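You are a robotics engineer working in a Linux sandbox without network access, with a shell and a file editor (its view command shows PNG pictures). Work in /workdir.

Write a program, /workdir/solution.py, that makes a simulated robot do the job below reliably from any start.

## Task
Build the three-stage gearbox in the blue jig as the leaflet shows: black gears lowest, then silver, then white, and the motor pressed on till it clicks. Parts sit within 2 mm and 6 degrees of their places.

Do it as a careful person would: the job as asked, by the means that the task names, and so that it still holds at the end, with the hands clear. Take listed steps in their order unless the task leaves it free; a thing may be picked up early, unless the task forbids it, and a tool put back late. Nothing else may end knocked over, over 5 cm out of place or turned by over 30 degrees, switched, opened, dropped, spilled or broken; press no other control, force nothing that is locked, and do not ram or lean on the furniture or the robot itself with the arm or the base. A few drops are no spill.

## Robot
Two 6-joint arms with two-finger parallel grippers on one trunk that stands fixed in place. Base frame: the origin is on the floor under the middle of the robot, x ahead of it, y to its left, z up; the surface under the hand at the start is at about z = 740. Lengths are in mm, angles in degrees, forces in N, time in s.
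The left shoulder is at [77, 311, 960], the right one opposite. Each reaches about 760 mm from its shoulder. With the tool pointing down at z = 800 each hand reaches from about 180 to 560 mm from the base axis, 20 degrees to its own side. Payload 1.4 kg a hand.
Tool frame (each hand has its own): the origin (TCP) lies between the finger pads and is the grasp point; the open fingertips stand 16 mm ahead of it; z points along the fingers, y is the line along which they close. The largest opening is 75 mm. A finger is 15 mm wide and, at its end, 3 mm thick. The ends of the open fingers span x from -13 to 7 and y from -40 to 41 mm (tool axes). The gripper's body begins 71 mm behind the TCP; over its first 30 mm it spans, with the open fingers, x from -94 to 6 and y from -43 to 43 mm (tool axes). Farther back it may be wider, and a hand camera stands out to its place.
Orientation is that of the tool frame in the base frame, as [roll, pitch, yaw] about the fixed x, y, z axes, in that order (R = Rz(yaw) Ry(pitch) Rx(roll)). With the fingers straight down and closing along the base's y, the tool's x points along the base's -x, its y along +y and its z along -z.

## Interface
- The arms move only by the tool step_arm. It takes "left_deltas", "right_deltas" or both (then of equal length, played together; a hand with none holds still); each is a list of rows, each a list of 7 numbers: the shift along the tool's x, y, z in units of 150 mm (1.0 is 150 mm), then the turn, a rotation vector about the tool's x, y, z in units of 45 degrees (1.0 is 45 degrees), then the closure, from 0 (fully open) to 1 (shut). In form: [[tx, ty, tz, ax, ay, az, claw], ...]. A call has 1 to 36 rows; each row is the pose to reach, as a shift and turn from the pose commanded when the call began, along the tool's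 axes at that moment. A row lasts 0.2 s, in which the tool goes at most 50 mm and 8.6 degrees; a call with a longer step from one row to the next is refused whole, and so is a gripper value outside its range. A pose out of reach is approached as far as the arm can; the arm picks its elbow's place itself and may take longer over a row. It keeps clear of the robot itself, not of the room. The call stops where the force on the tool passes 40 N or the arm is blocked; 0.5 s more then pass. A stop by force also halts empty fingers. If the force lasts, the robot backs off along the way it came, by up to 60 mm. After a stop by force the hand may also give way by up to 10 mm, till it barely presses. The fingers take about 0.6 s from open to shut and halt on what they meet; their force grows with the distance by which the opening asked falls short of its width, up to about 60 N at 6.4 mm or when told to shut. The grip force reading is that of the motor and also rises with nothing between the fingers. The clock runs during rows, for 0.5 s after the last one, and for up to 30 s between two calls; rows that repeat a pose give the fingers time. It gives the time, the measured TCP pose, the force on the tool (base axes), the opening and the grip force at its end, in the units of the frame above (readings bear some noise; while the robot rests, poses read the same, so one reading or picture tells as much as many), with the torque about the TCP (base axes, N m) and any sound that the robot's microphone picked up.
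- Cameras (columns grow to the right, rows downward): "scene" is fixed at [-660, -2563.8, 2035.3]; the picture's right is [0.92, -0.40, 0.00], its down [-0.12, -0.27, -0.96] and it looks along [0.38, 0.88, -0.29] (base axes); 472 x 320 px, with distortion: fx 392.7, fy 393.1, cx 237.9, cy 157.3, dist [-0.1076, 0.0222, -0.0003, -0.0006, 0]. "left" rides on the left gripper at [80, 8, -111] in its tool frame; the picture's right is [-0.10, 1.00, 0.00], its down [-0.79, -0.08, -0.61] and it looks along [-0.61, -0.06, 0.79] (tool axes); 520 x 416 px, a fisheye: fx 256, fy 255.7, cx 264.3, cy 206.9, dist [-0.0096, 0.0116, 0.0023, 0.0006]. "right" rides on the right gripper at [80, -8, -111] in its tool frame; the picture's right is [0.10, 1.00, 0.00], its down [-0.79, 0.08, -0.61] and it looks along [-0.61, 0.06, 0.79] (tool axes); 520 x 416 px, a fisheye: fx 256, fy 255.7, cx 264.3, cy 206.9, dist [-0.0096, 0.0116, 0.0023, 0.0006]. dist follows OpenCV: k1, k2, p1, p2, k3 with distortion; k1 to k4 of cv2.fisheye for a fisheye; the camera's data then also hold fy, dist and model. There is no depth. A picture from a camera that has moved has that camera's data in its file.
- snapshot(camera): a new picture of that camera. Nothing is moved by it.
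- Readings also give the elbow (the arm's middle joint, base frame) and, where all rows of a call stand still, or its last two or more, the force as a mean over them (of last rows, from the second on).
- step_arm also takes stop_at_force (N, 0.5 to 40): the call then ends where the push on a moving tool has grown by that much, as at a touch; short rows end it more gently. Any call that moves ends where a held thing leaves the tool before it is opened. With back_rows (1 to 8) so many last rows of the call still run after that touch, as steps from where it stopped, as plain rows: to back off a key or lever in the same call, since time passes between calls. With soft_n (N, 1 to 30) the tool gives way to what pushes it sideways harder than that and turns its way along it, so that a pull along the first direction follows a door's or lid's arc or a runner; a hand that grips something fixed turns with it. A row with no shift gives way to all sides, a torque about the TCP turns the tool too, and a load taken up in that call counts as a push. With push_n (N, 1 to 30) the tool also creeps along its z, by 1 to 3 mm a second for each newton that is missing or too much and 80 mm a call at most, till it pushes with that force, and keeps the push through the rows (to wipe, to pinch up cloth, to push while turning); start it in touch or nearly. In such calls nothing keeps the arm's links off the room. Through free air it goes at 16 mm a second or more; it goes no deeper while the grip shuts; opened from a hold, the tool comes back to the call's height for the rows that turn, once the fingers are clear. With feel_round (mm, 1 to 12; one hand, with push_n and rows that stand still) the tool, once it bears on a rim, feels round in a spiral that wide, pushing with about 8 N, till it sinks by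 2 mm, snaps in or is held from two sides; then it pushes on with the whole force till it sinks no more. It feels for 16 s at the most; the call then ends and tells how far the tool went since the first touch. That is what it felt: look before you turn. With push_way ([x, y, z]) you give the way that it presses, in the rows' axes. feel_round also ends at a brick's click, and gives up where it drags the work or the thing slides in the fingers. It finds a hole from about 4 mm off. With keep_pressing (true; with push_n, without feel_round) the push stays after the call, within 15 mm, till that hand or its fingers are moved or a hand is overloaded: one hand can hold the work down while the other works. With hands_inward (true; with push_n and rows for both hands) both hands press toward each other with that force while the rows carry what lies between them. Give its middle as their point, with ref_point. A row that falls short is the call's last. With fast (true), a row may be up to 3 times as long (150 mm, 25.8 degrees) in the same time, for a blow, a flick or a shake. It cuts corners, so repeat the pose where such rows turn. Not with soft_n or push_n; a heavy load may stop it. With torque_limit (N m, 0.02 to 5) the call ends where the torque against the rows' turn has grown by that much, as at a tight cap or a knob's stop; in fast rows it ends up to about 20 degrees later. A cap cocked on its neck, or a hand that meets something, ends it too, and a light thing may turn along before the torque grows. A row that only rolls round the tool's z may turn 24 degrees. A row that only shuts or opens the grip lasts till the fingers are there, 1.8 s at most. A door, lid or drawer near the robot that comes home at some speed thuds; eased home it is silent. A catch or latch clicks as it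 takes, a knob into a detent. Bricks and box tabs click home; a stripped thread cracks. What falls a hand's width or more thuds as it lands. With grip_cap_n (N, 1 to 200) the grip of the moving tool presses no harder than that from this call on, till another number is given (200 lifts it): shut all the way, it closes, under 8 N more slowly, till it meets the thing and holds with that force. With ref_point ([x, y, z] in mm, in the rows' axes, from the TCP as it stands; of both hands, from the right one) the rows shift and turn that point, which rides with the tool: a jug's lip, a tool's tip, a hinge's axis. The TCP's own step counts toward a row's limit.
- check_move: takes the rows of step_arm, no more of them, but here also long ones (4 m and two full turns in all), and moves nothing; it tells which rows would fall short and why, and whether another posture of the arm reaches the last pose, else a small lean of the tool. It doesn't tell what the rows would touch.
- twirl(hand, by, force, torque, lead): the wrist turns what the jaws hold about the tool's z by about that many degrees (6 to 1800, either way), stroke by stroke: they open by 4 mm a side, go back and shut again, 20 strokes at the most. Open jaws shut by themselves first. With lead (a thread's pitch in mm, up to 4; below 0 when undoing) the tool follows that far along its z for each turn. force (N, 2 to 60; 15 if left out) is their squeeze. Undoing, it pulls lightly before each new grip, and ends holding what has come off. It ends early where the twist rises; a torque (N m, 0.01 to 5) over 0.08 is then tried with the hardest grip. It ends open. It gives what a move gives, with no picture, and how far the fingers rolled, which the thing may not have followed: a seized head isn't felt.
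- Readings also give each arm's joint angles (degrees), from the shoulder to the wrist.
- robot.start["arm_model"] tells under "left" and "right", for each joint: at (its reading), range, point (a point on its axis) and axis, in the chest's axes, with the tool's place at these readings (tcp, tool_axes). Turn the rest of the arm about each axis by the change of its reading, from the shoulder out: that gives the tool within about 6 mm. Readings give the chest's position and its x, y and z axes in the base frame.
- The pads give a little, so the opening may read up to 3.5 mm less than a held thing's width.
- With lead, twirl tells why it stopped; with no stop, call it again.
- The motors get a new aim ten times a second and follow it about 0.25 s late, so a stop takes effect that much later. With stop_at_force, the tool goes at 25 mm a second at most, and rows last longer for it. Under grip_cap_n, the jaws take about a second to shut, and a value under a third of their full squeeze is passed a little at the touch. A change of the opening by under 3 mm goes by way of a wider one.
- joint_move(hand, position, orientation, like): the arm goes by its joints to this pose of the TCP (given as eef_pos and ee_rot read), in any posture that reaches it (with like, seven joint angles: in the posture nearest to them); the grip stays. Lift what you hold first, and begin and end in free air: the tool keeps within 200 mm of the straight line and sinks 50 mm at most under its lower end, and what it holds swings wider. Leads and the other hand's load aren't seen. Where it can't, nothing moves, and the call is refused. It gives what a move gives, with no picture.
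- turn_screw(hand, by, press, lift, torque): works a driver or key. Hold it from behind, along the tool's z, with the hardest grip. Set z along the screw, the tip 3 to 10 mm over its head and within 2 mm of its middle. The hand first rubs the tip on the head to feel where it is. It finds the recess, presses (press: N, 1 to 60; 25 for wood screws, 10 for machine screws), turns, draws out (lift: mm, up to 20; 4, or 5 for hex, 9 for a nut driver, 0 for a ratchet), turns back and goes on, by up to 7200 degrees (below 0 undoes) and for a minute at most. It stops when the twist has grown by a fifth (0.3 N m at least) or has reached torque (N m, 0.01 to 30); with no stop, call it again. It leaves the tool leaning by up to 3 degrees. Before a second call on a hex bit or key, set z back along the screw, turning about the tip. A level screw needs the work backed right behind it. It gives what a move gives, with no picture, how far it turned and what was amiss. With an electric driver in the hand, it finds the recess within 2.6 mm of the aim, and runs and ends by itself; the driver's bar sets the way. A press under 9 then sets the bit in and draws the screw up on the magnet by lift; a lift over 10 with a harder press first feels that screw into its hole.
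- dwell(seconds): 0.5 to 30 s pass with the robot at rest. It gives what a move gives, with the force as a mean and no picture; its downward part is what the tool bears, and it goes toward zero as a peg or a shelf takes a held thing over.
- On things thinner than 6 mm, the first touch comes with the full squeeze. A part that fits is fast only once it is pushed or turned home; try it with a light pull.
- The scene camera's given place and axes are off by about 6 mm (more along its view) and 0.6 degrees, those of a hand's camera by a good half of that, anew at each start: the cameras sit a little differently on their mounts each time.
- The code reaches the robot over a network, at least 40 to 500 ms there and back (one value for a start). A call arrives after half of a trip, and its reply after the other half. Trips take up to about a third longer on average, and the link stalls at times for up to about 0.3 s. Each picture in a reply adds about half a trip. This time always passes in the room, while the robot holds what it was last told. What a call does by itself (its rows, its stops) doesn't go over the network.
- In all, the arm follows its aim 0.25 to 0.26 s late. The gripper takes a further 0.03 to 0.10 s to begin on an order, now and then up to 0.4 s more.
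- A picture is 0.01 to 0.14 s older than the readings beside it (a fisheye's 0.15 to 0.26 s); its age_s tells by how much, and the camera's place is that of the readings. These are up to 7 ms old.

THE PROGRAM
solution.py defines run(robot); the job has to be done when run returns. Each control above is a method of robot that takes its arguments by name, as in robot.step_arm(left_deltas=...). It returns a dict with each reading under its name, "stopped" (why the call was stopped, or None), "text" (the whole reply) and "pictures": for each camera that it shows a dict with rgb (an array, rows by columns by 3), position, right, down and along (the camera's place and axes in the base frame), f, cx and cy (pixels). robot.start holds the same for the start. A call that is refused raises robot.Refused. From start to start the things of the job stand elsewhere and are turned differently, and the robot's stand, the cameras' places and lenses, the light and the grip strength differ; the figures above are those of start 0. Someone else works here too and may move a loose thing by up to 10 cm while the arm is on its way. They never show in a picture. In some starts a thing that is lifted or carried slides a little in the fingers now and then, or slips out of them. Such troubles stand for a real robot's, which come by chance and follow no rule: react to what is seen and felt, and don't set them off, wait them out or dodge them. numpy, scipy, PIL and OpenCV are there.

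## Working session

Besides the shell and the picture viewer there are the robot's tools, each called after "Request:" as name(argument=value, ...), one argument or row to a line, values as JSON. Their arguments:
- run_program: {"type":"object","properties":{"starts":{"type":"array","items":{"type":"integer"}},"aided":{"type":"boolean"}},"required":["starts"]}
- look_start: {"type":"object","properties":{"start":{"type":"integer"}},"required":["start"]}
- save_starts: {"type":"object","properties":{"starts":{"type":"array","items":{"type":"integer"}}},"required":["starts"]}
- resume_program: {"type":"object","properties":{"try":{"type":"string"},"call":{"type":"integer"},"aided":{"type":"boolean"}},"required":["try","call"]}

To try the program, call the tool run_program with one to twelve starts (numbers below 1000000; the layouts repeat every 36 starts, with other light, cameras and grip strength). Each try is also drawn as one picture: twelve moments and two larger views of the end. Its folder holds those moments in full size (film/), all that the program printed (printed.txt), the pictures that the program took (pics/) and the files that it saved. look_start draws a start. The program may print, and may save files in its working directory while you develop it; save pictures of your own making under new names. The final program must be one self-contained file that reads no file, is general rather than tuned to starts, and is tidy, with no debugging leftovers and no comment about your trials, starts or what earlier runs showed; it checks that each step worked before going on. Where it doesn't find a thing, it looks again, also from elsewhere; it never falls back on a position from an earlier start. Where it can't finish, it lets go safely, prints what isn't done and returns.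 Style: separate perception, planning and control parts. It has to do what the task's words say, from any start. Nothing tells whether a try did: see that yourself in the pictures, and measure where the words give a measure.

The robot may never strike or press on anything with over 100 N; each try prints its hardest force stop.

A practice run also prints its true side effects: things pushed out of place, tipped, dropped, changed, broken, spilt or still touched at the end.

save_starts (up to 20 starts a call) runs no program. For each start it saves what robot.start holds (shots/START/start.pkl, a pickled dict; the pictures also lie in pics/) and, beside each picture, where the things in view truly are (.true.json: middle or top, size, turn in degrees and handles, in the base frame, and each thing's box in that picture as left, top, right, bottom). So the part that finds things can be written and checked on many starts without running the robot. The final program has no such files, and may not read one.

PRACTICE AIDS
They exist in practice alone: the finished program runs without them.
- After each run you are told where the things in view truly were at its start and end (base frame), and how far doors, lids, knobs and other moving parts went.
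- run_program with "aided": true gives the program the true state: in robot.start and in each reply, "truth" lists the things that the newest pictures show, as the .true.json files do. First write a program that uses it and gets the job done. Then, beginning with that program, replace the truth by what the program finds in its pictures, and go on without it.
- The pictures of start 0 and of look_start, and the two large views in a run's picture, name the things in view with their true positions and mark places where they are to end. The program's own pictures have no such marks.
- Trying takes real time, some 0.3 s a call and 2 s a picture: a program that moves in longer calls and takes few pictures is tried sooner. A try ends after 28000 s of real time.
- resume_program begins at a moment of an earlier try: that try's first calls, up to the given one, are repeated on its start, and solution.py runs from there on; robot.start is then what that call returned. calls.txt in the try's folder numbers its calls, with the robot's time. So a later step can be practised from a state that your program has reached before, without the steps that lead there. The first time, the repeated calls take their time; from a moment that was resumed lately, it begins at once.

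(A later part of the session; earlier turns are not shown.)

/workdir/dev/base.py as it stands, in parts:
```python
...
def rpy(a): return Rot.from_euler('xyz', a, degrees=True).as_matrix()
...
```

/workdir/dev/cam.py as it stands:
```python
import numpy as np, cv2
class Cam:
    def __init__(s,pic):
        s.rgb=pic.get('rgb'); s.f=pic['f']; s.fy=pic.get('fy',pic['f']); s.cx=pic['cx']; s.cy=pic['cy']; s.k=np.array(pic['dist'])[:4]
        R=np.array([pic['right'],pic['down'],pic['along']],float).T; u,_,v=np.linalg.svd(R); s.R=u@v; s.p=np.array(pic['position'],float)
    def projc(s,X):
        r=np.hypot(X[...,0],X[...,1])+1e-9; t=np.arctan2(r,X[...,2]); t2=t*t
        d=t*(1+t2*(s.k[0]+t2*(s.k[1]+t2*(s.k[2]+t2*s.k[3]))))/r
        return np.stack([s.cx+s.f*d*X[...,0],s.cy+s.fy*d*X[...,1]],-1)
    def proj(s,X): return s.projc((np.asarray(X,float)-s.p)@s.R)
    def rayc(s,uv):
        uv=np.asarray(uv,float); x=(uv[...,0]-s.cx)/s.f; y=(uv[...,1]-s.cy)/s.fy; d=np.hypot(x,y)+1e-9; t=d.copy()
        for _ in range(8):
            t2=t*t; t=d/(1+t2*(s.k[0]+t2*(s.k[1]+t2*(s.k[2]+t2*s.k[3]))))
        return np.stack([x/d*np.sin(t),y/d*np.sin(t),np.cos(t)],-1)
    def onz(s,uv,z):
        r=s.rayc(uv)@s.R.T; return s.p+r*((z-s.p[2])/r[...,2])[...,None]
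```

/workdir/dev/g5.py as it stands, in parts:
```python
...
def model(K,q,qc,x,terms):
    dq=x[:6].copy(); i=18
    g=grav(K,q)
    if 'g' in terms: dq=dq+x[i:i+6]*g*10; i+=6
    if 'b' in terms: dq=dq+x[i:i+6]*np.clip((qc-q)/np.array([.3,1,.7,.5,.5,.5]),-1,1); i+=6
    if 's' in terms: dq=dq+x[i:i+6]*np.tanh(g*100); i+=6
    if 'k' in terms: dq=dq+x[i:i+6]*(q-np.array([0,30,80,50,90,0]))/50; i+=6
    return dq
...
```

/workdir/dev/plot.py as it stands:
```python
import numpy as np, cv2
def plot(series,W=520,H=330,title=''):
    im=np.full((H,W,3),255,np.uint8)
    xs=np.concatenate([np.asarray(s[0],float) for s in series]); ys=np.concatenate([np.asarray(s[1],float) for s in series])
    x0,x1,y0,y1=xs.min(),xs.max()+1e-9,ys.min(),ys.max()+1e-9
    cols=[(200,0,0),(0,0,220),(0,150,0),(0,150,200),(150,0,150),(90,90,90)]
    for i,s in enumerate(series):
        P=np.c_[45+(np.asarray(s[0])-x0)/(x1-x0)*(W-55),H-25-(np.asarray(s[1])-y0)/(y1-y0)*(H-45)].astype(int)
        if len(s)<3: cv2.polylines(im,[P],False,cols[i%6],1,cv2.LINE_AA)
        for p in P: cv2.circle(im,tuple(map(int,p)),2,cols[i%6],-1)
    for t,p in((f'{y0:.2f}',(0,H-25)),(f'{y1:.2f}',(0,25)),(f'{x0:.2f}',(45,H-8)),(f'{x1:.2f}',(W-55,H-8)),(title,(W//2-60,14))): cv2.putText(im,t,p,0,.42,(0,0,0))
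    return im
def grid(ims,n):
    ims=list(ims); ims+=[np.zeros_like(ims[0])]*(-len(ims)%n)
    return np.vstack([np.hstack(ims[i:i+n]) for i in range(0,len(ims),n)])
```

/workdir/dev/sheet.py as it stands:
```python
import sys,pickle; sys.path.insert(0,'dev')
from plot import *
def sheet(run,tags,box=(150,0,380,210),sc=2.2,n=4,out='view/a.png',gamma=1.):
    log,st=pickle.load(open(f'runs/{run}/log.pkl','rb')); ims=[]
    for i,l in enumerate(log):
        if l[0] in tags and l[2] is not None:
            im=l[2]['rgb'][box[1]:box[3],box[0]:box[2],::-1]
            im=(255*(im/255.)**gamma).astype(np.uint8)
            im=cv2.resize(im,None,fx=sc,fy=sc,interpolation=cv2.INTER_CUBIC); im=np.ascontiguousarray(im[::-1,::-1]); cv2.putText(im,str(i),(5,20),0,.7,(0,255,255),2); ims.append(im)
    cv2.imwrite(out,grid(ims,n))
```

View /workdir/view/a.png

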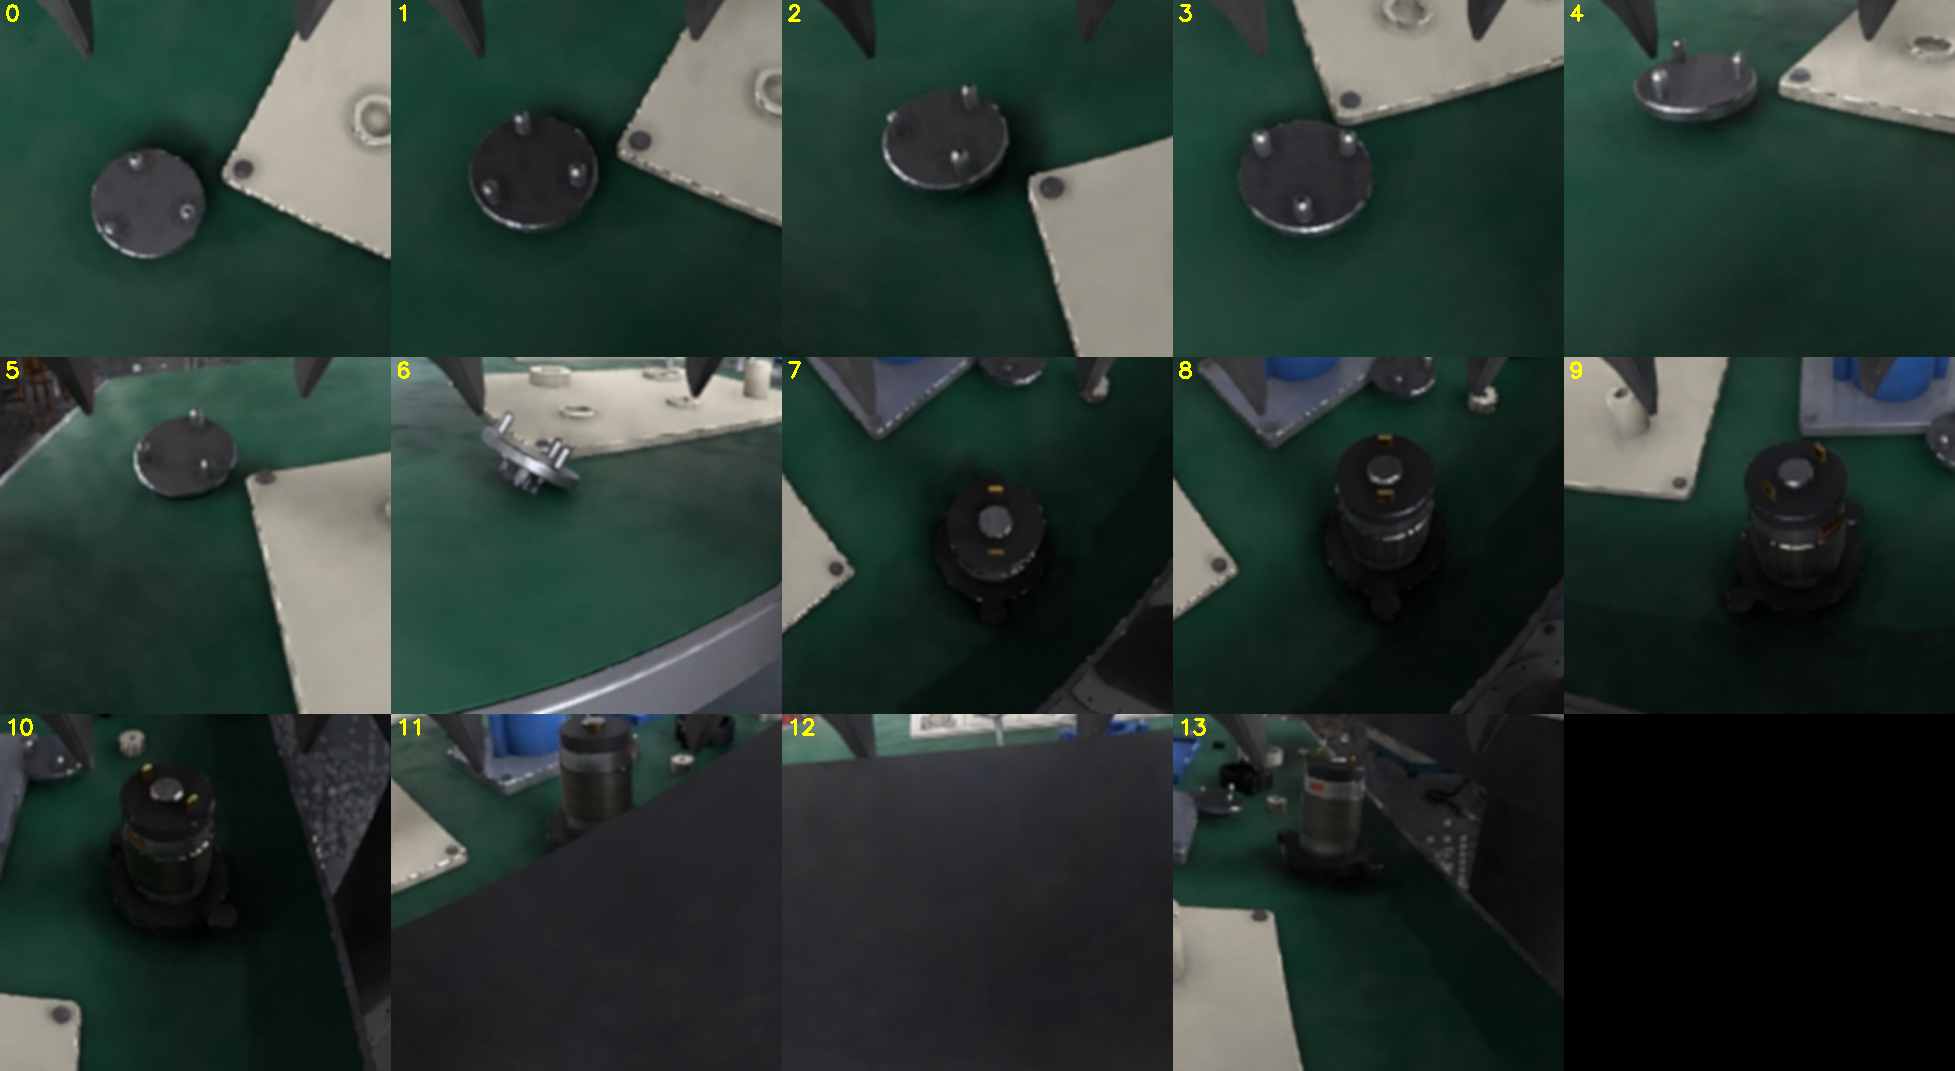

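View /workdir/view/b.png

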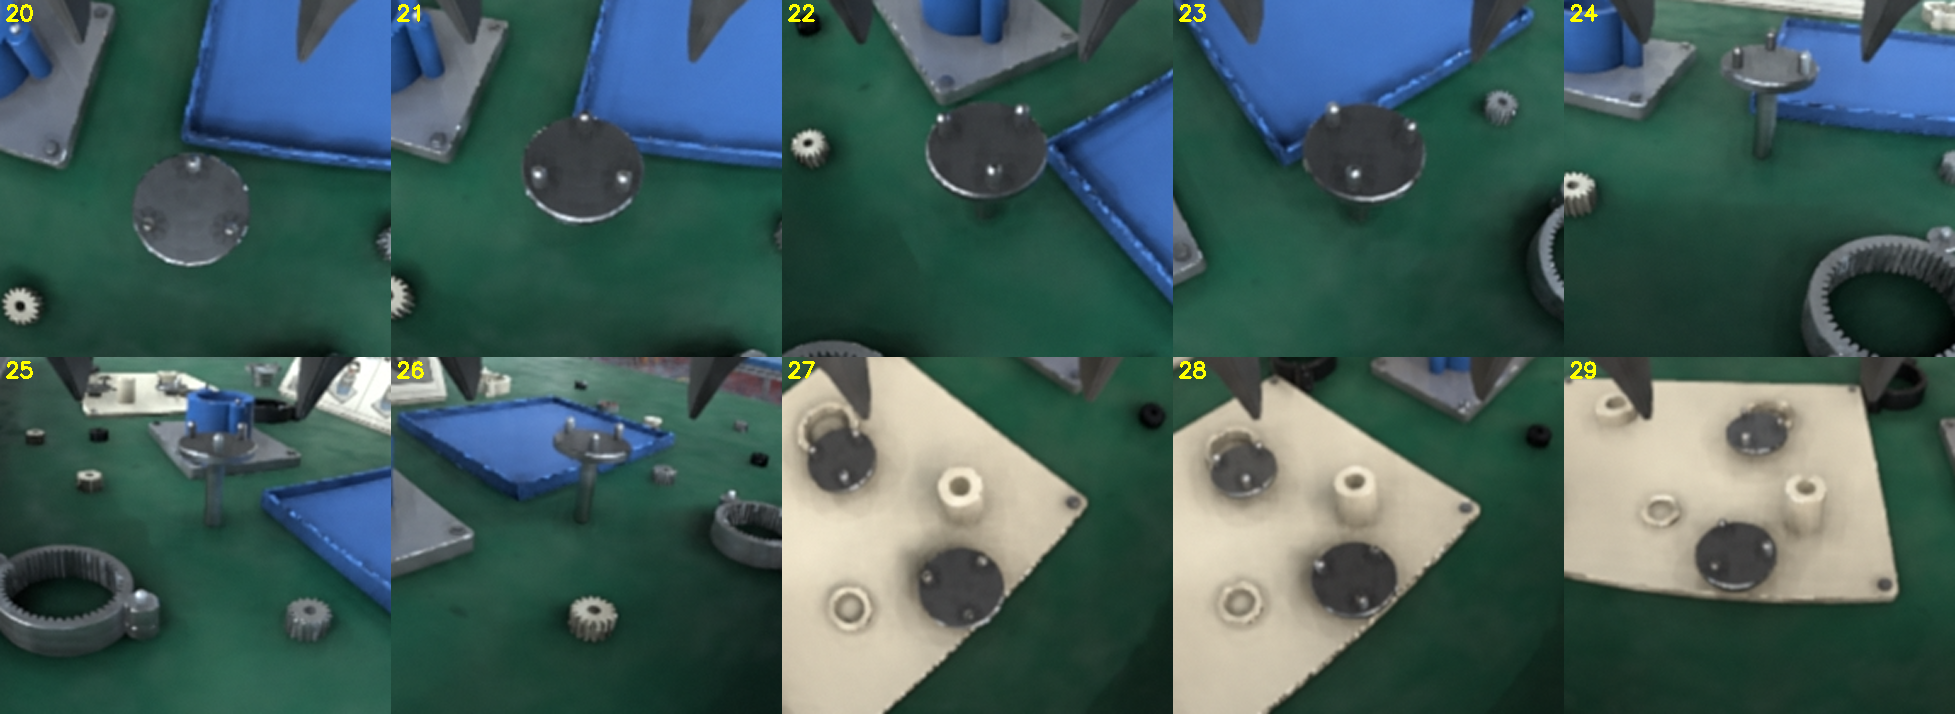

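View /workdir/view/c.png

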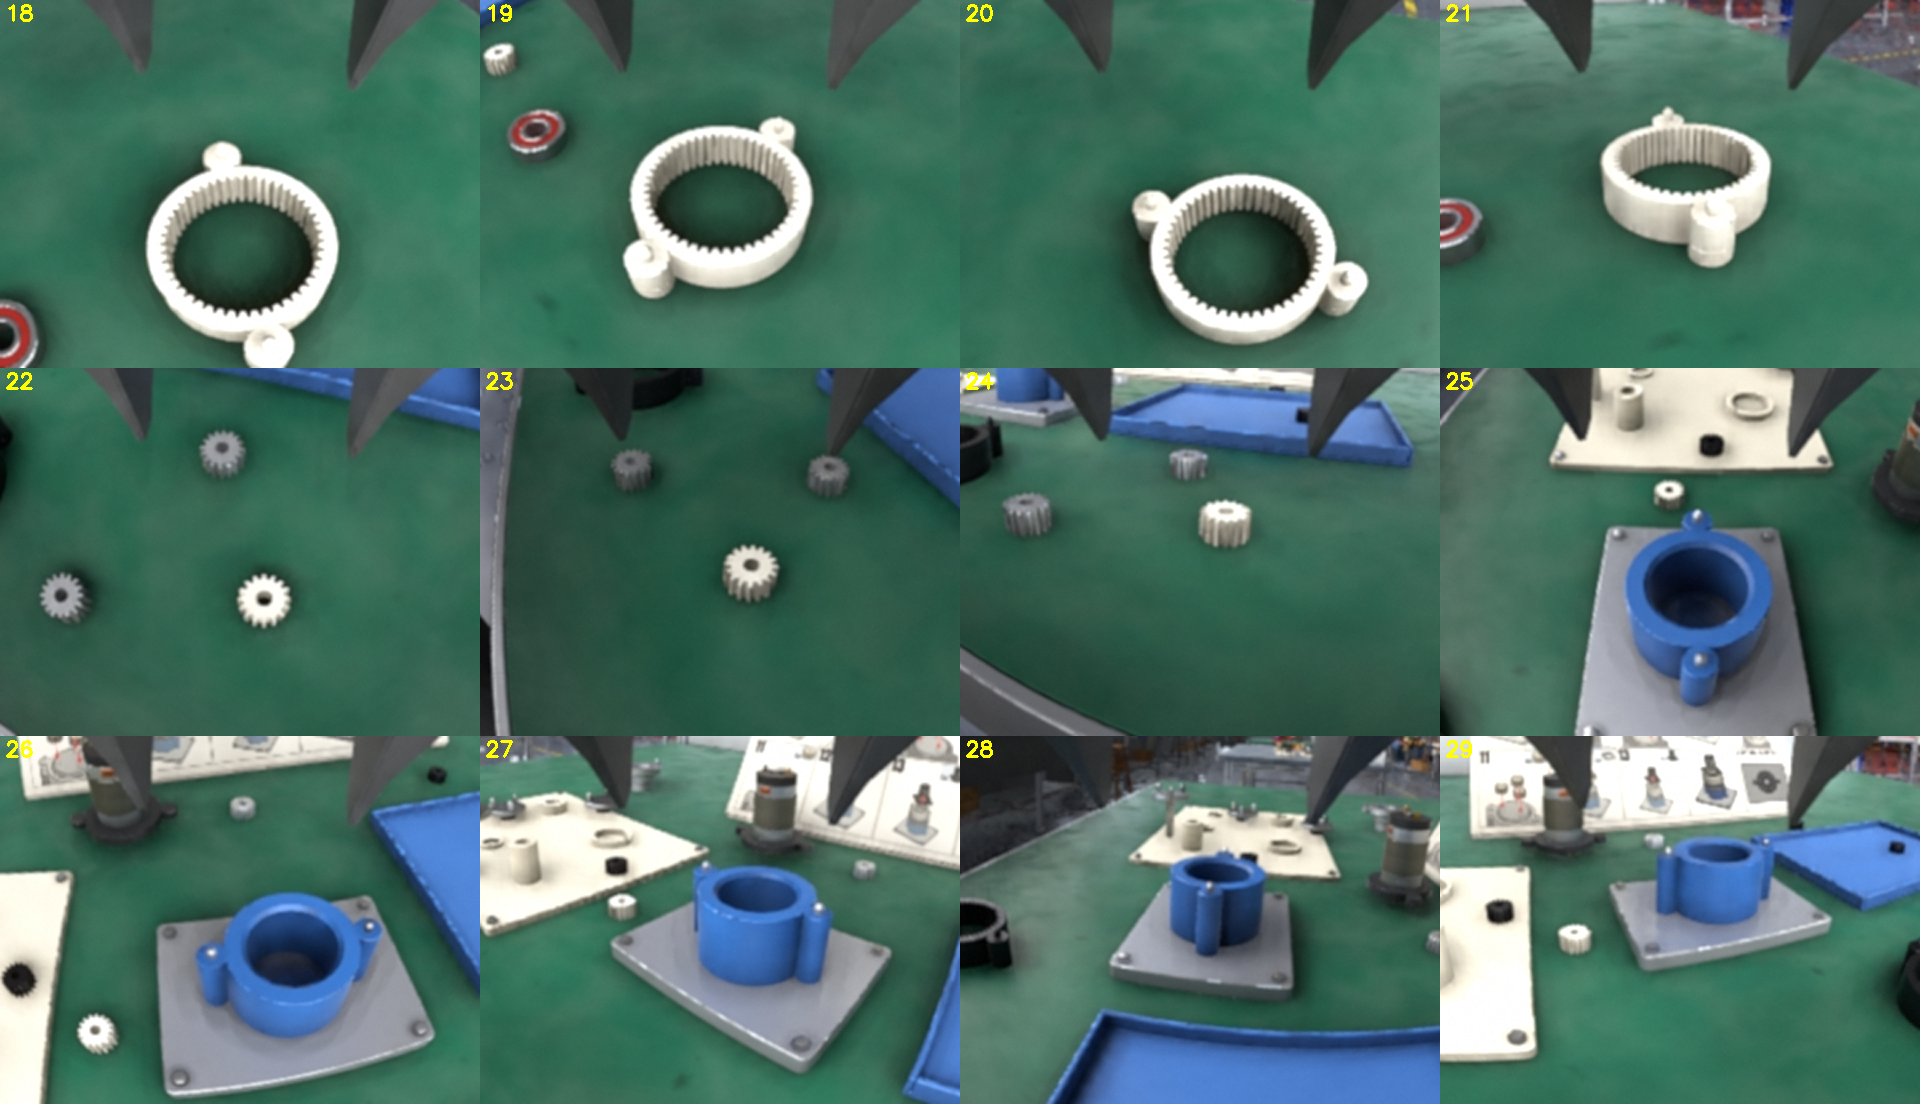

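```bash
cd /workdir; python3 - <<'E'
import json,glob,pickle,numpy as np
np.set_printoptions(precision=1,suppress=True,linewidth=200)
for s in range(24):
    th={}
    for f in glob.glob(f'shots/{s}/pics/*.true.json'):
        for t in json.load(open(f))['things']:
            th[t['name']]=t
    st=pickle.load(open(f'shots/{s}/start.pkl','rb'))
    m=st['arm_model']['right']; P=np.array(m['point'])
    ax=np.array(m['axis'])
    R=np.array(m['tool_axes']).T
    print(s,st['chest position'],P[0],'L',np.linalg.norm(P[3]-P[1]).round(1),np.linalg.norm(P[4]-P[3]).round(1),R.T@(P[6]-m['tcp']),R.T@(P[5]-m['tcp']),np.array(st['right_eef_pos']),np.array(st['left_eef_pos']),[(k,th[k]['centre'],th[k]['size'],th[k]['yaw']) for k in th if k in('leaflet','gear tray')])
print(st.keys())
E
python3 -c "
import sys; sys.path.insert(0,'dev')
from sheet import *
sheet('009_start1',['other','gripper'],box=(60,0,460,260),sc=1.2,n=4,out='view/a.png',gamma=.7)
"
```

```text
0 [-0.1, 0.2, 959.9] [  60.  -300.   -40.9] L 264.0 252.2 [ -44.1   -0.  -131. ] [ -78.4   19.5 -166.3] [ 306.8 -131.5  999.8] [ 265.7  457.2 1013.3] []
1 [0.1, -0.1, 959.8] [  60.  -300.   -40.9] L 264.0 252.3 [ -44.    0. -131.] [ -83.4    1.4 -166.3] [ 269.4 -289.4 1032.2] [272.8 -13.4 978.4] []
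2 [0.0, -0.2, 960.0] [  60.  -300.   -40.9] L 264.0 252.2 [ -43.9   -0.  -131.1] [ -83.     6.  -166.4] [ 302.3 -252.6  975.3] [272.3  27.  977.1] []
3 [0.0, 0.0, 959.9] [  60.  -300.   -40.9] L 264.0 252.2 [ -44.     0.1 -131.1] [ -75.1  -24.4 -166.3] [ 244.9 -485.7 1010.2] [277.5 438.  972.3] []
4 [-0.1, 0.1, 959.9] [  60.  -300.   -40.9] L 264.0 252.3 [ -44.    -0.  -130.9] [ -79.   -18.3 -166.3] [ 277.7 -440.2  973.5] [ 280.2  185.6 1006.7] []
5 [0.1, -0.0, 960.0] [  60.  -300.   -40.9] L 264.0 252.2 [ -44.   -0. -131.] [ -74.3  -25.3 -166.3] [ 239.8 -490.3  973.3] [ 259.5   88.6 1026.9] []
6 [-0.1, -0.1, 959.8] [  60.  -300.   -40.9] L 264.0 252.3 [ -43.9    0.1 -131. ] [ -82.8    7.1 -166.3] [ 310.8 -243.1 1029. ] [291.4 415.8 972.4] []
7 [0.0, -0.2, 960.1] [  60.  -300.   -40.9] L 264.0 252.3 [ -44.    -0.1 -131. ] [ -83.2    3.7 -166.3] [ 286.5 -270.5  996. ] [304.6 383.6 976.8] []
8 [0.1, 0.2, 960.1] [  60.  -300.   -40.9] L 264.0 252.3 [ -44.1   -0.  -131. ] [ -81.4  -12.7 -166.3] [ 331.7 -406.7  975.5] [271.4  29.3 977.2] []
9 [0.1, -0.1, 959.9] [  60.  -300.   -40.9] L 264.0 252.3 [ -44.   -0. -131.] [ -83.5    1.7 -166.2] [ 270.7 -286.2 1018.6] [268.   37.9 977.5] []
10 [0.2, -0.0, 960.1] [  60.  -300.   -40.9] L 264.0 252.2 [ -44.    -0.1 -131. ] [ -82.6    8.7 -166.2] [ 320.9 -228.3  975.5] [ 259.7   79.8 1000.1] []
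11 [0.2, 0.1, 960.0] [  60.  -300.   -40.9] L 264.0 252.2 [ -44.    0. -131.] [ -83.5    2.2 -166.3] [ 318.8 -280.5  975.8] [272.5  27.1 976.8] []
12 [0.0, -0.0, 960.1] [  60.  -300.   -40.9] L 264.0 252.2 [ -44.1    0.  -131.1] [ -83.4    3.1 -166.3] [ 339.6 -272.9  975. ] [264.6  61.1 976.9] []
13 [-0.1, 0.1, 960.0] [  60.  -300.   -40.9] L 264.0 252.3 [ -44.1   -0.1 -131. ] [ -79.1   18.2 -166.3] [ 298.  -150.1 1004.9] [ 257.5   96.7 1025.3] []
14 [-0.1, 0.0, 960.1] [  60.  -300.   -40.9] L 264.0 252.2 [ -44.    -0.  -130.9] [ -83.4    1.1 -166.3] [ 265.1 -291.5  974.5] [309.5 369.6 971.6] []
15 [0.1, -0.2, 960.1] [  60.  -300.   -40.9] L 264.0 252.2 [ -44.    -0.  -130.9] [ -78.4  -19.5 -166.2] [ 269.8 -448.7  972.1] [291.7 164.2 975.5] []
16 [-0.0, 0.2, 959.9] [  60.  -300.   -40.9] L 264.0 252.2 [ -44.    0. -131.] [ -78.4   19.5 -166.2] [ 305.1 -129.6  976.1] [ 297.   150.7 1028.4] []
17 [0.0, -0.1, 960.0] [  60.  -300.   -40.9] L 264.0 252.3 [ -44.    -0.1 -131. ] [ -80.1  -16.  -166.2] [ 287.4 -425.   992.7] [342.7 255.8 975.3] []
18 [-0.1, 0.0, 959.9] [  60.  -300.   -40.9] L 264.0 252.3 [ -44.   -0. -131.] [ -83.4   -2.6 -166.3] [ 326.  -315.1  974.9] [300.6 394.7 973.6] []
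19 [0.1, -0.1, 959.9] [  60.  -300.   -40.9] L 264.0 252.3 [ -44.1   -0.  -131. ] [ -83.3   -4.5 -166.4] [ 316.5 -328.2  975.1] [270.4  -2.9 977.2] []
20 [0.0, -0.1, 960.2] [  60.  -300.   -40.9] L 264.0 252.2 [ -44.   -0. -131.] [ -78.7   18.9 -166.3] [ 301.3 -139.6  975.9] [298.5 144.8 975.7] []
21 [-0.0, -0.0, 960.1] [  60.  -300.   -40.9] L 264.0 252.3 [ -44.    0. -131.] [ -81.9   11.4 -166.3] [ 340.1 -199.4  975.8] [290.7 412.7 974. ] []
22 [0.0, 0.2, 960.0] [  60.  -300.   -40.9] L 264.0 252.3 [ -44.     0.  -131.1] [ -79.5  -17.4 -166.3] [ 278.7 -432.8  971.9] [291.3 165.2 975.3] []
23 [-0.1, -0.1, 959.8] [  60.  -300.   -40.9] L 264.0 252.2 [ -44.    -0.  -130.9] [ -81.   -13.9 -166.3] [ 287.3 -401.2  974.7] [269.  -41.7 978.9] []
dict_keys(['stopped', 'text', 'clock', 'left_eef_pos', 'left_ee_rot', 'left_force', 'left_wrist_torque', 'left_gripper_width', 'left_finger_force', 'left_joint angles', 'left_elbow', 'right_eef_pos', 'right_ee_rot', 'right_force', 'right_wrist_torque', 'right_gripper_width', 'right_finger_force', 'right_joint angles', 'right_elbow', 'chest position', 'chest axes', 'head pan, tilt', 'pictures', 'arm_model'])
```

View /workdir/view/a.png

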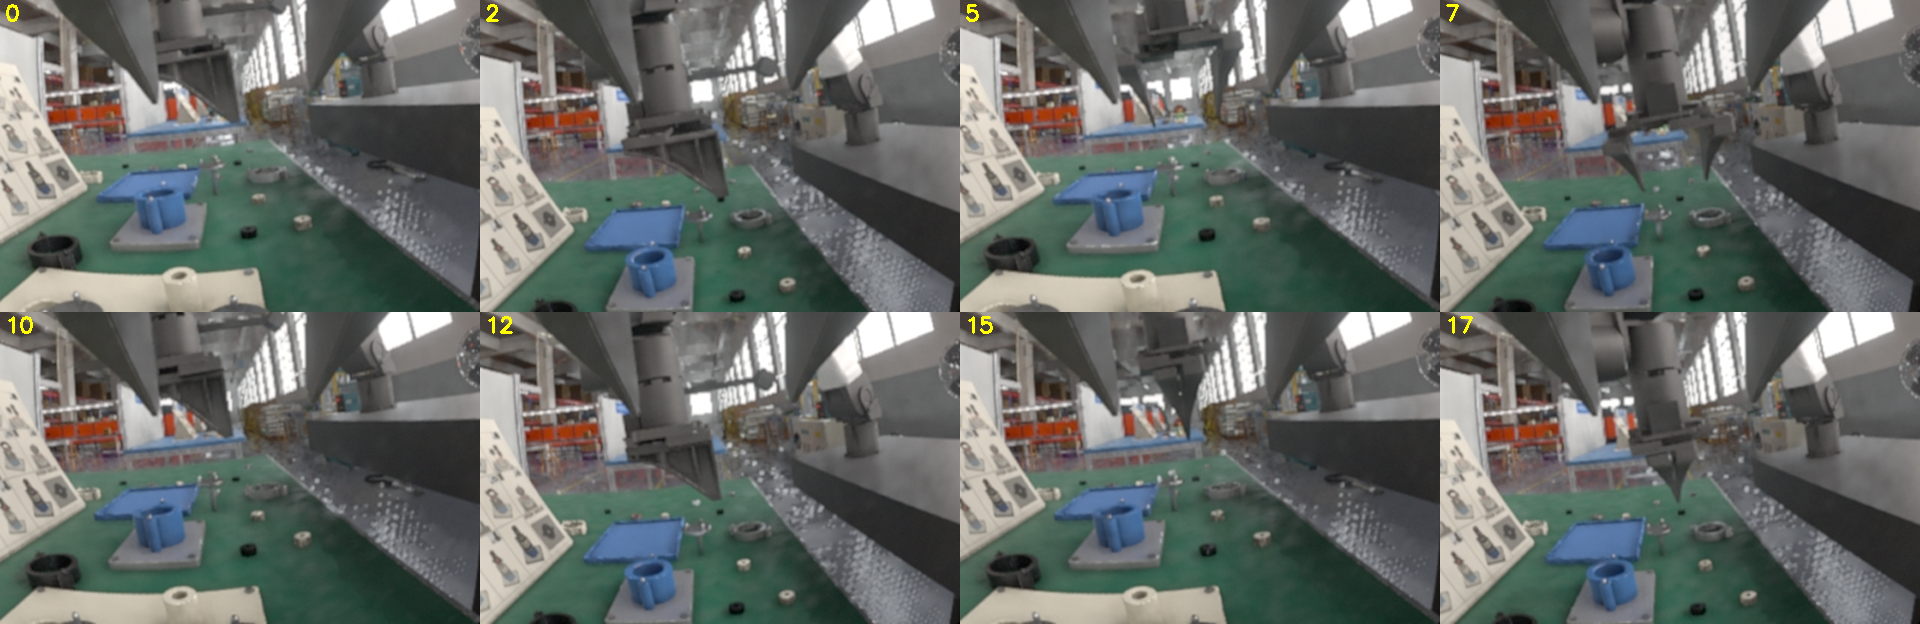

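```bash
cd /workdir; python3 - <<'E'
import sys,pickle; sys.path.insert(0,'dev')
from cam import *; from base import rpy; from plot import grid
log,st=pickle.load(open('runs/009_start1/log.pkl','rb'))
print([(i,l[1],l[5]['right_gripper_width'],l[5]['left_gripper_width']) for i,l in enumerate(log[:20])])
ims=[]
for i,plane,tip in((12,'x',None),(10,'x',None),(17,'y',None),(7,'y',None)):
    l=log[i]; c=Cam(l[2]); rd=l[5]; o='right' if l[1]=='left' else 'left'
    p=np.array(rd[o+'_eef_pos']);R=rpy(rd[o+'_ee_rot'])
    print(i,o,R.T@(c.p-p))
    s=3; u,v=np.meshgrid(np.arange(-130,130,1/s),np.arange(-170,50,1/s))
    X=np.dstack([u,0*u,v] if plane=='x' else [0*u,u,v])@R.T+p
    im=cv2.remap(c.rgb[...,::-1].copy(),c.proj(X).astype(np.float32),None,cv2.INTER_CUBIC)
    im=(255*(im/255.)**.6).astype(np.uint8)
    for k in range(0,260,20): im[::4,k*s+30]=(0,255,255)
    for k in range(0,220,20): im[k*s+30,::4]=(0,255,255)
    cv2.circle(im,(130*s,170*s),4,(0,0,255),-1); ims.append(im)
cv2.imwrite('view/a.png',grid(ims,2))
E
```

```text
[(0, 'left', 74.8, 74.9), (1, 'right', 74.8, 74.9), (2, 'left', 74.8, 74.9), (3, 'right', 74.8, 74.9), (4, 'right', 74.8, 74.9), (5, 'left', 74.8, 74.9), (6, 'right', 74.8, 74.9), (7, 'left', 74.8, 74.9), (8, 'right', 74.8, 74.9), (9, 'right', 74.8, 74.9), (10, 'left', 0.0, 74.9), (11, 'right', 0.0, 74.9), (12, 'left', 0.0, 74.9), (13, 'right', 0.0, 74.9), (14, 'right', 0.0, 74.9), (15, 'left', 0.0, 74.9), (16, 'right', 0.0, 74.9), (17, 'left', 0.0, 74.9), (18, 'right', 0.0, 74.9), (19, 'right', 0.0, 74.9)]
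12 right [ -7.19303388 367.58774641 -85.11268384]
10 right [ -7.03039213 367.88826955  -6.71228057]
17 right [-368.81104764   -7.0678382   -90.0559093 ]
7 right [-367.84145041   -7.44990827  -83.76864704]
```

View /workdir/view/a.png

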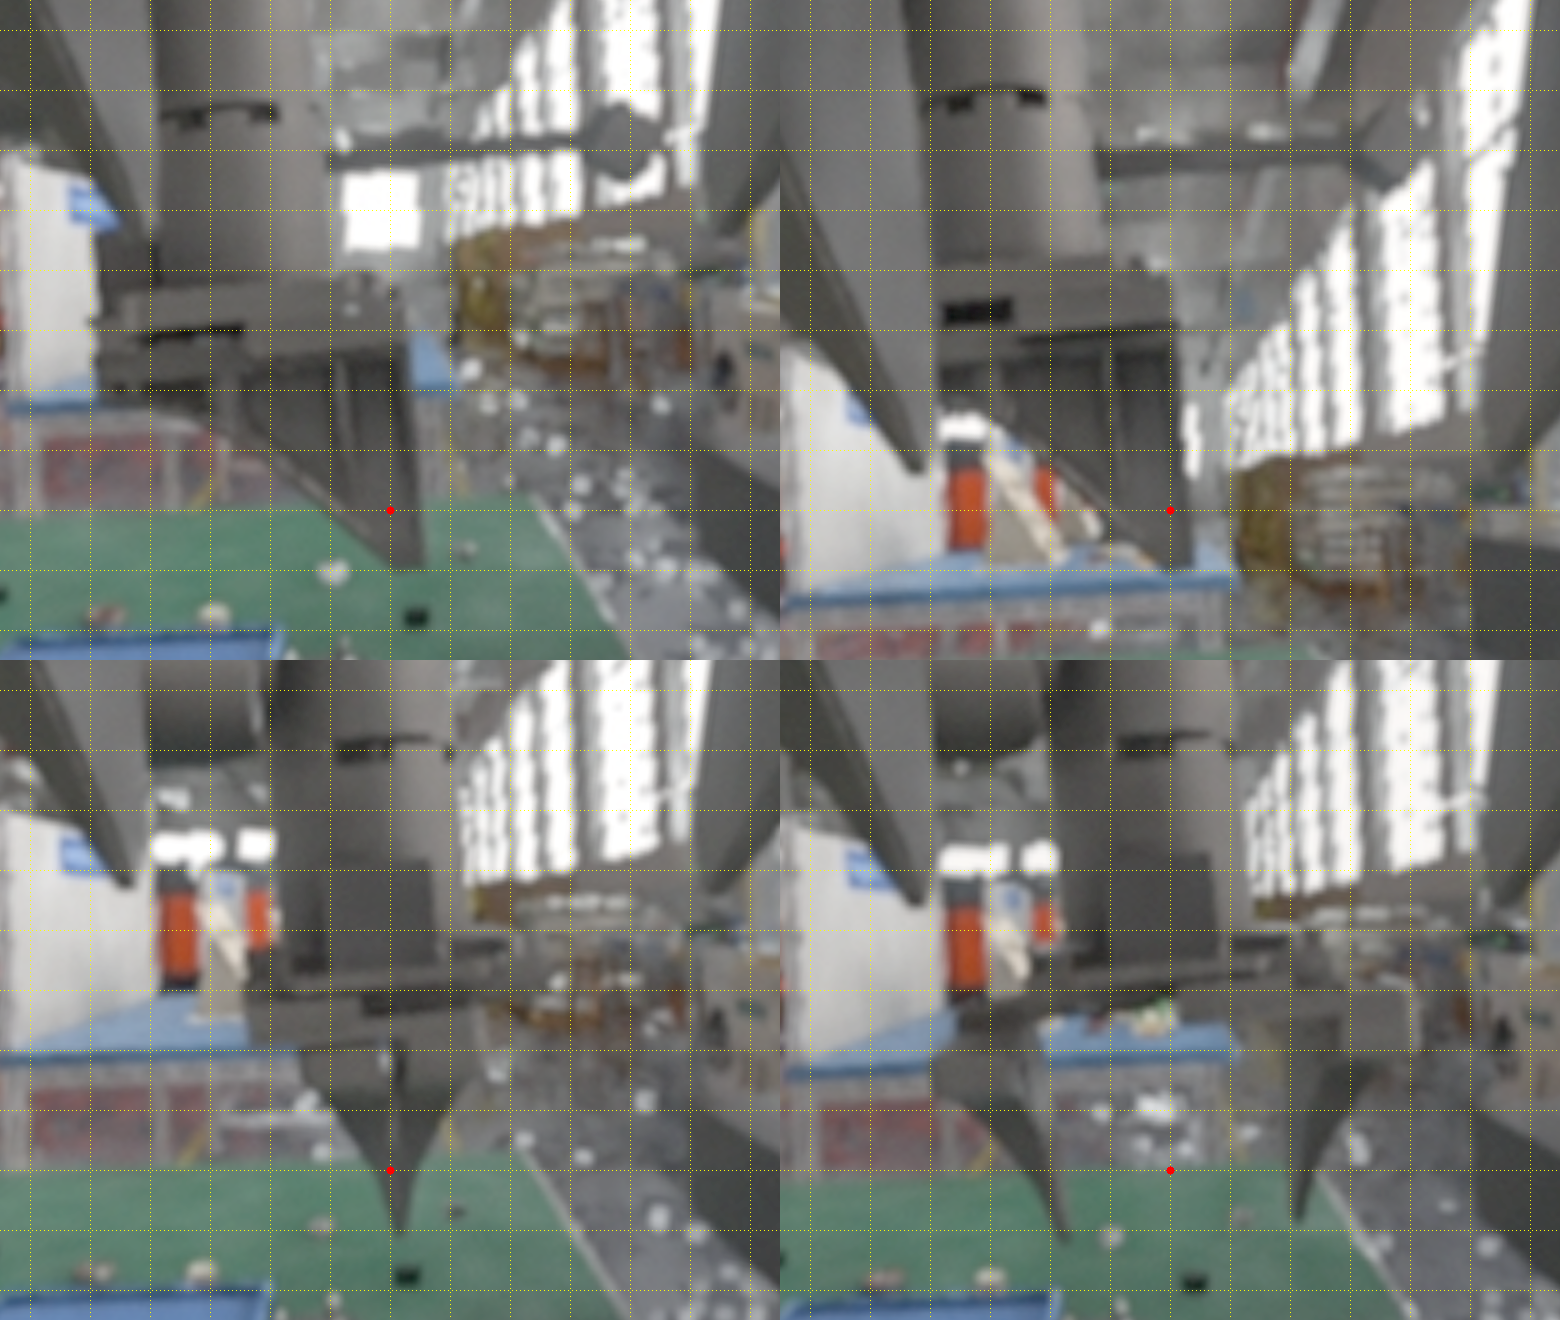

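```bash
cd /workdir; df -h . | tail -1
mkdir -p src; cat > src/00_head.py <<'E'
"""Builds the three-stage planetary gearbox in its jig.

The file has five parts:
  models      the shapes of the things and the kinematics of the arms,
  perception  finds things in the hand cameras' pictures and calibrates the arms on them,
  planning    chooses grasps, views and paths that are in reach and clear of everything,
  control     drives the soft arms against their joint friction,
  the job     takes the leaflet's steps in turn and checks each one.

Lengths are in mm and angles in degrees. A pose is a 4x4 matrix; a twist is a shift and a
rotation vector, six numbers. Joint angles are those of class Chain.
"""
import itertools
from dataclasses import dataclass, field

import cv2
import numpy as np

TABLE = 740.0
RAD = np.pi / 180


def shift(x=0.0, y=0.0, z=0.0):
    """Pose(s) that only translate."""
    offset = np.stack(np.broadcast_arrays(x, y, z), -1)
    pose = np.tile(np.eye(4), offset.shape[:-1] + (1, 1))
    pose[..., :3, 3] = offset
    return pose


def turn(axis, degrees):
    """Pose(s) that only rotate, about 'x', 'y' or 'z'."""
    angle = np.asarray(degrees, float) * RAD
    i, j = {'x': (1, 2), 'y': (2, 0), 'z': (0, 1)}[axis]
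    pose = np.tile(np.eye(4), angle.shape + (1, 1))
    pose[..., i, i] = pose[..., j, j] = np.cos(angle)
    pose[..., j, i] = np.sin(angle)
    pose[..., i, j] = -np.sin(angle)
    return pose


def inverse(pose):
    return np.linalg.inv(pose)


def apply(pose, points):
    """Points moved by a pose."""
    return np.asarray(points, float) @ pose[:3, :3].T + pose[:3, 3]


def nudged(pose, twist):
    """The pose shifted by a twist and turned by it about its own origin."""
    out = pose.copy()
    out[:3, :3] = cv2.Rodrigues(np.asarray(twist[3:], float) * RAD)[0] @ pose[:3, :3]
    out[:3, 3] += twist[:3]
    return out


def difference(pose, origin):
    """The twist that nudges origin into pose."""
    rotation = pose[:3, :3] @ origin[:3, :3].T
    skew = (rotation - rotation.T)[[2, 0, 1], [1, 2, 0]] / 2
    cosine = (np.trace(rotation) - 1) / 2
    vector = skew if cosine > 0.9999 else cv2.Rodrigues(rotation)[0].ravel()
    return np.r_[pose[:3, 3] - origin[:3, 3], vector / RAD]


def carried(lever):
    """The matrix that restates a twist about a point that lies at lever from its origin."""
    matrix = np.eye(6)
    matrix[:3, 3:] = np.cross(np.eye(3), lever).T * RAD
    return matrix


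def wrap(degrees, period=360.0):
    return (degrees + period / 2) % period - period / 2


def length(vectors):
    return np.linalg.norm(vectors, axis=-1)


def heading(vector):
    return np.arctan2(vector[..., 1], vector[..., 0]) / RAD


def tilt_of(pose):
    """How far the z axis leans from the vertical."""
    return np.arccos(np.clip(pose[..., 2, 2], -1, 1)) / RAD
E
cat > src/12_chain.py <<'E'


class Chain:
    """One arm's kinematics, from the robot's own description of it.

    The six angles are the swing, the upper arm's lean from the vertical, the bend of the elbow,
    the wrist's pitch and yaw, and the tool's roll; they mean the same for both arms.
    """
    JOINTS = [0, 1, 3, 4, 5, 6]
    AXES = 'zyyyxz'

    def __init__(self, model, chest):
        points = np.array(model['point'])[self.JOINTS] + chest
        axes = np.array(model['axis'])[self.JOINTS]
        tool = shift(*(model['tcp'] + chest))
        tool[:3, :3] = np.array(model['tool_axes']).T
        wrist = points[5] + tool[:3, 2] * ((points[4] - points[5]) @ tool[:3, 2])
        self.base = np.r_[points[0, :2], points[1, 2]]
        self.shoulder = length(points[1] - self.base)
        self.upper, self.fore = length(points[2:4] - points[1:3])
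        self.link = length(np.cross(wrist - points[3], axes[3]))
        self.offset = tool[:3, :3].T @ (tool[:3, 3] - wrist)
        self.links = [shift(*self.base), shift(x=self.shoulder), shift(z=self.upper),
                      shift(z=self.fore), shift(z=self.link), np.eye(4)]
        angles = self.solve(tool)
        self.sign = np.sign((self.axes(angles)[0] * axes).sum(1))
        self.zero = np.array(model['at'])[self.JOINTS] - self.sign * angles
        ends = self.sign * (np.array(model['range'])[self.JOINTS].T - self.zero)
        self.low, self.high = ends.min(0), ends.max(0)

    def angles(self, reading):
        return self.sign * (np.array(reading)[self.JOINTS] - self.zero)

    def frames(self, q):
        """The poses of the six links and of the tool, for one or many sets of angles."""
        out = [np.eye(4)]
        for j, (link, axis) in enumerate(zip(self.links, self.AXES)):
            out.append(out[-1] @ link @ turn(axis, np.asarray(q)[..., j]))
        return out[1:] + [out[-1] @ shift(*self.offset)]

    def tool(self, q):
        return self.frames(q)[-1]

    def axes(self, q):
        """The direction of each joint's axis, and a point on it."""
        frames = self.frames(q)[:6]
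        return (np.array([f[:3, 'xyz'.index(a)] for f, a in zip(frames, self.AXES)]),
                np.array([f[:3, 3] for f in frames]))

    def jacobian(self, q, point):
        """The twist about a point for one degree of each joint."""
        axes, origins = self.axes(q)
        return np.vstack([np.cross(axes, point - origins).T * RAD, axes.T])

    def solve(self, tool):
        """The angles for tool pose(s), elbow up. Out of reach the elbow's bend is negative."""
        wrist = tool[..., :3, 3] - tool[..., :3, :3] @ self.offset - self.base
        swing = heading(wrist)
        local = turn('z', -swing)[..., :3, :3] @ tool[..., :3, :3]
        pitch = np.arctan2(local[..., 0, 2], local[..., 2, 2]) % (2 * np.pi)
        out = length(wrist[..., :2]) - self.shoulder - self.link * np.sin(pitch)
        up = wrist[..., 2] - self.link * np.cos(pitch)
        cosine = (out ** 2 + up ** 2 - self.upper ** 2 - self.fore ** 2) / (2 * self.upper * self.fore)
        bend = np.arccos(np.clip(cosine, -1, 1))
        lean = np.arctan2(out, up) - np.arctan2(self.fore * np.sin(bend), self.upper + self.fore * np.cos(bend))
        yaw = -np.arcsin(np.clip(local[..., 1, 2], -1, 1))
        roll = np.arctan2(local[..., 1, 0], local[..., 1, 1])
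        bend_or_lack = bend - np.sqrt(2 * np.maximum(cosine - 1, 0))
        return np.stack([swing * RAD, lean, bend_or_lack, pitch - lean - bend, yaw, roll], -1) / RAD

    def margin(self, q):
        """How far the angles are from the nearest limit, a straight elbow counted as one."""
        return np.minimum(np.minimum(q - self.low, self.high - q).min(-1), q[..., 2] - 4)
E
cat > dev/build.py <<'E'
"""build.py [extra dev files]: src/*.py (+ extras, + recorder) -> solution.py ; 'final' = no extras"""
import sys,glob
def source(): return ''.join(open(f).read() for f in sorted(glob.glob('/workdir/src/*.py')))
if __name__=='__main__':
    s=source()
    if sys.argv[1:]!=['final']:
        for f in sys.argv[1:]+['rec']: s+='\n\n'+open(f'/workdir/dev/{f}.py').read()
    open('/workdir/solution.py','w').write(s); compile(s,'solution.py','exec'); print(s.count('\n'),'lines')
E
cat > dev/lib.py <<'E'
import os; os.environ['OMP_NUM_THREADS']=os.environ['OPENBLAS_NUM_THREADS']='1'
import sys,glob,pickle,time,json; sys.path.insert(0,'/workdir/dev')
for _f in sorted(glob.glob('/workdir/src/*.py')): exec(compile(open(_f).read(),_f,'exec'))
from plot import grid,plot
np.set_printoptions(precision=2,suppress=True,linewidth=200)
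E
python3 - <<'E'
import sys; sys.path.insert(0,'dev')
from lib import *
from base import rpy
log,st=pickle.load(open('runs/010_start0/log.pkl','rb'))
for n in('right','left'):
    c=Chain(st['arm_model'][n],np.array([0,0,960.])); print(c.base,c.shoulder,c.upper,c.fore,c.link,c.offset,c.sign,c.zero,c.low,c.high)
    E=[];M=[]
    for l in log:
        if l[1]!=n: continue
        rd=l[5]; q=c.angles(rd[n+'_joint angles']); T=shift(*rd[n+'_eef_pos']); T[:3,:3]=rpy(rd[n+'_ee_rot'])
        E.append(np.r_[difference(c.tool(q),T),c.solve(c.tool(q))-q])
        p=l[2]; C=shift(*p['position']); C[:3,:3]=np.array([p['right'],p['down'],p['along']]).T; M.append(inverse(T)@C)
    print(np.mean(E,0),np.std(E,0)); print(np.mean(M,0).round(4).tolist(),np.std(M,0)[:3,3])
print(log[3][5].keys()); 
E
```

```text
/dev/vda        252G  1.8G   80G   3% /
[  60. -300.  960.] 20.0324736365732 264.0099429945774 252.16403391443436 73.95665872939055 [ 44.05   0.02 166.3 ] [1. 1. 1. 1. 1. 1.] [ -0.    -0.02  13.77 -13.75  90.    -0.  ] [-148.    -87.98  -11.77  -74.25  -88.   -118.  ] [173.   118.02 161.23 101.75  88.   118.  ]
[-0.11 -0.02 -0.11 -0.01  0.01  0.01 -0.    0.   -0.    0.    0.   -0.  ] [0.25 0.22 0.28 0.05 0.05 0.04 0.   0.   0.   0.   0.   0.  ]
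[[0.0971, -0.7869, -0.6094, 80.4152], [0.9953, 0.0772, 0.0589, -8.1742], [0.0007, -0.6122, 0.7907, -110.9505], [0.0, 0.0, 0.0, 1.0]] [0.23 0.22 0.2 ]
[ 60. 300. 960.] 20.03397114902586 263.9809462821133 252.28876312669973 73.99214554992903 [ 44.     0.01 166.39] [-1.  1.  1.  1. -1. -1.] [ -0.01   0.01  13.76 -13.77  90.    -0.01] [-173.01  -88.01  -11.76  -74.23  -88.   -118.01] [147.99 117.99 161.24 101.77  88.   117.99]
[ 0.01 -0.14  0.09 -0.01 -0.01  0.    0.    0.   -0.    0.    0.    0.  ] [0.21 0.22 0.24 0.04 0.04 0.05 0.   0.   0.   0.   0.   0.  ]
[[-0.0982, -0.7867, -0.6095, 79.9867], [0.9952, -0.0776, -0.0602, 7.2543], [0.0, -0.6125, 0.7905, -110.5565], [0.0, 0.0, 0.0, 1.0]] [0.53 0.54 0.25]
dict_keys(['stopped', 'clock', 'left_eef_pos', 'left_ee_rot', 'left_force', 'left_mean force', 'left_wrist_torque', 'left_gripper_width', 'left_finger_force', 'left_joint angles', 'left_elbow', 'right_eef_pos', 'right_ee_rot', 'right_force', 'right_mean force', 'right_wrist_torque', 'right_gripper_width', 'right_finger_force', 'right_joint angles', 'right_elbow', "right joints allow a turn about the tool's z of", 'chest position', 'chest axes'])
```

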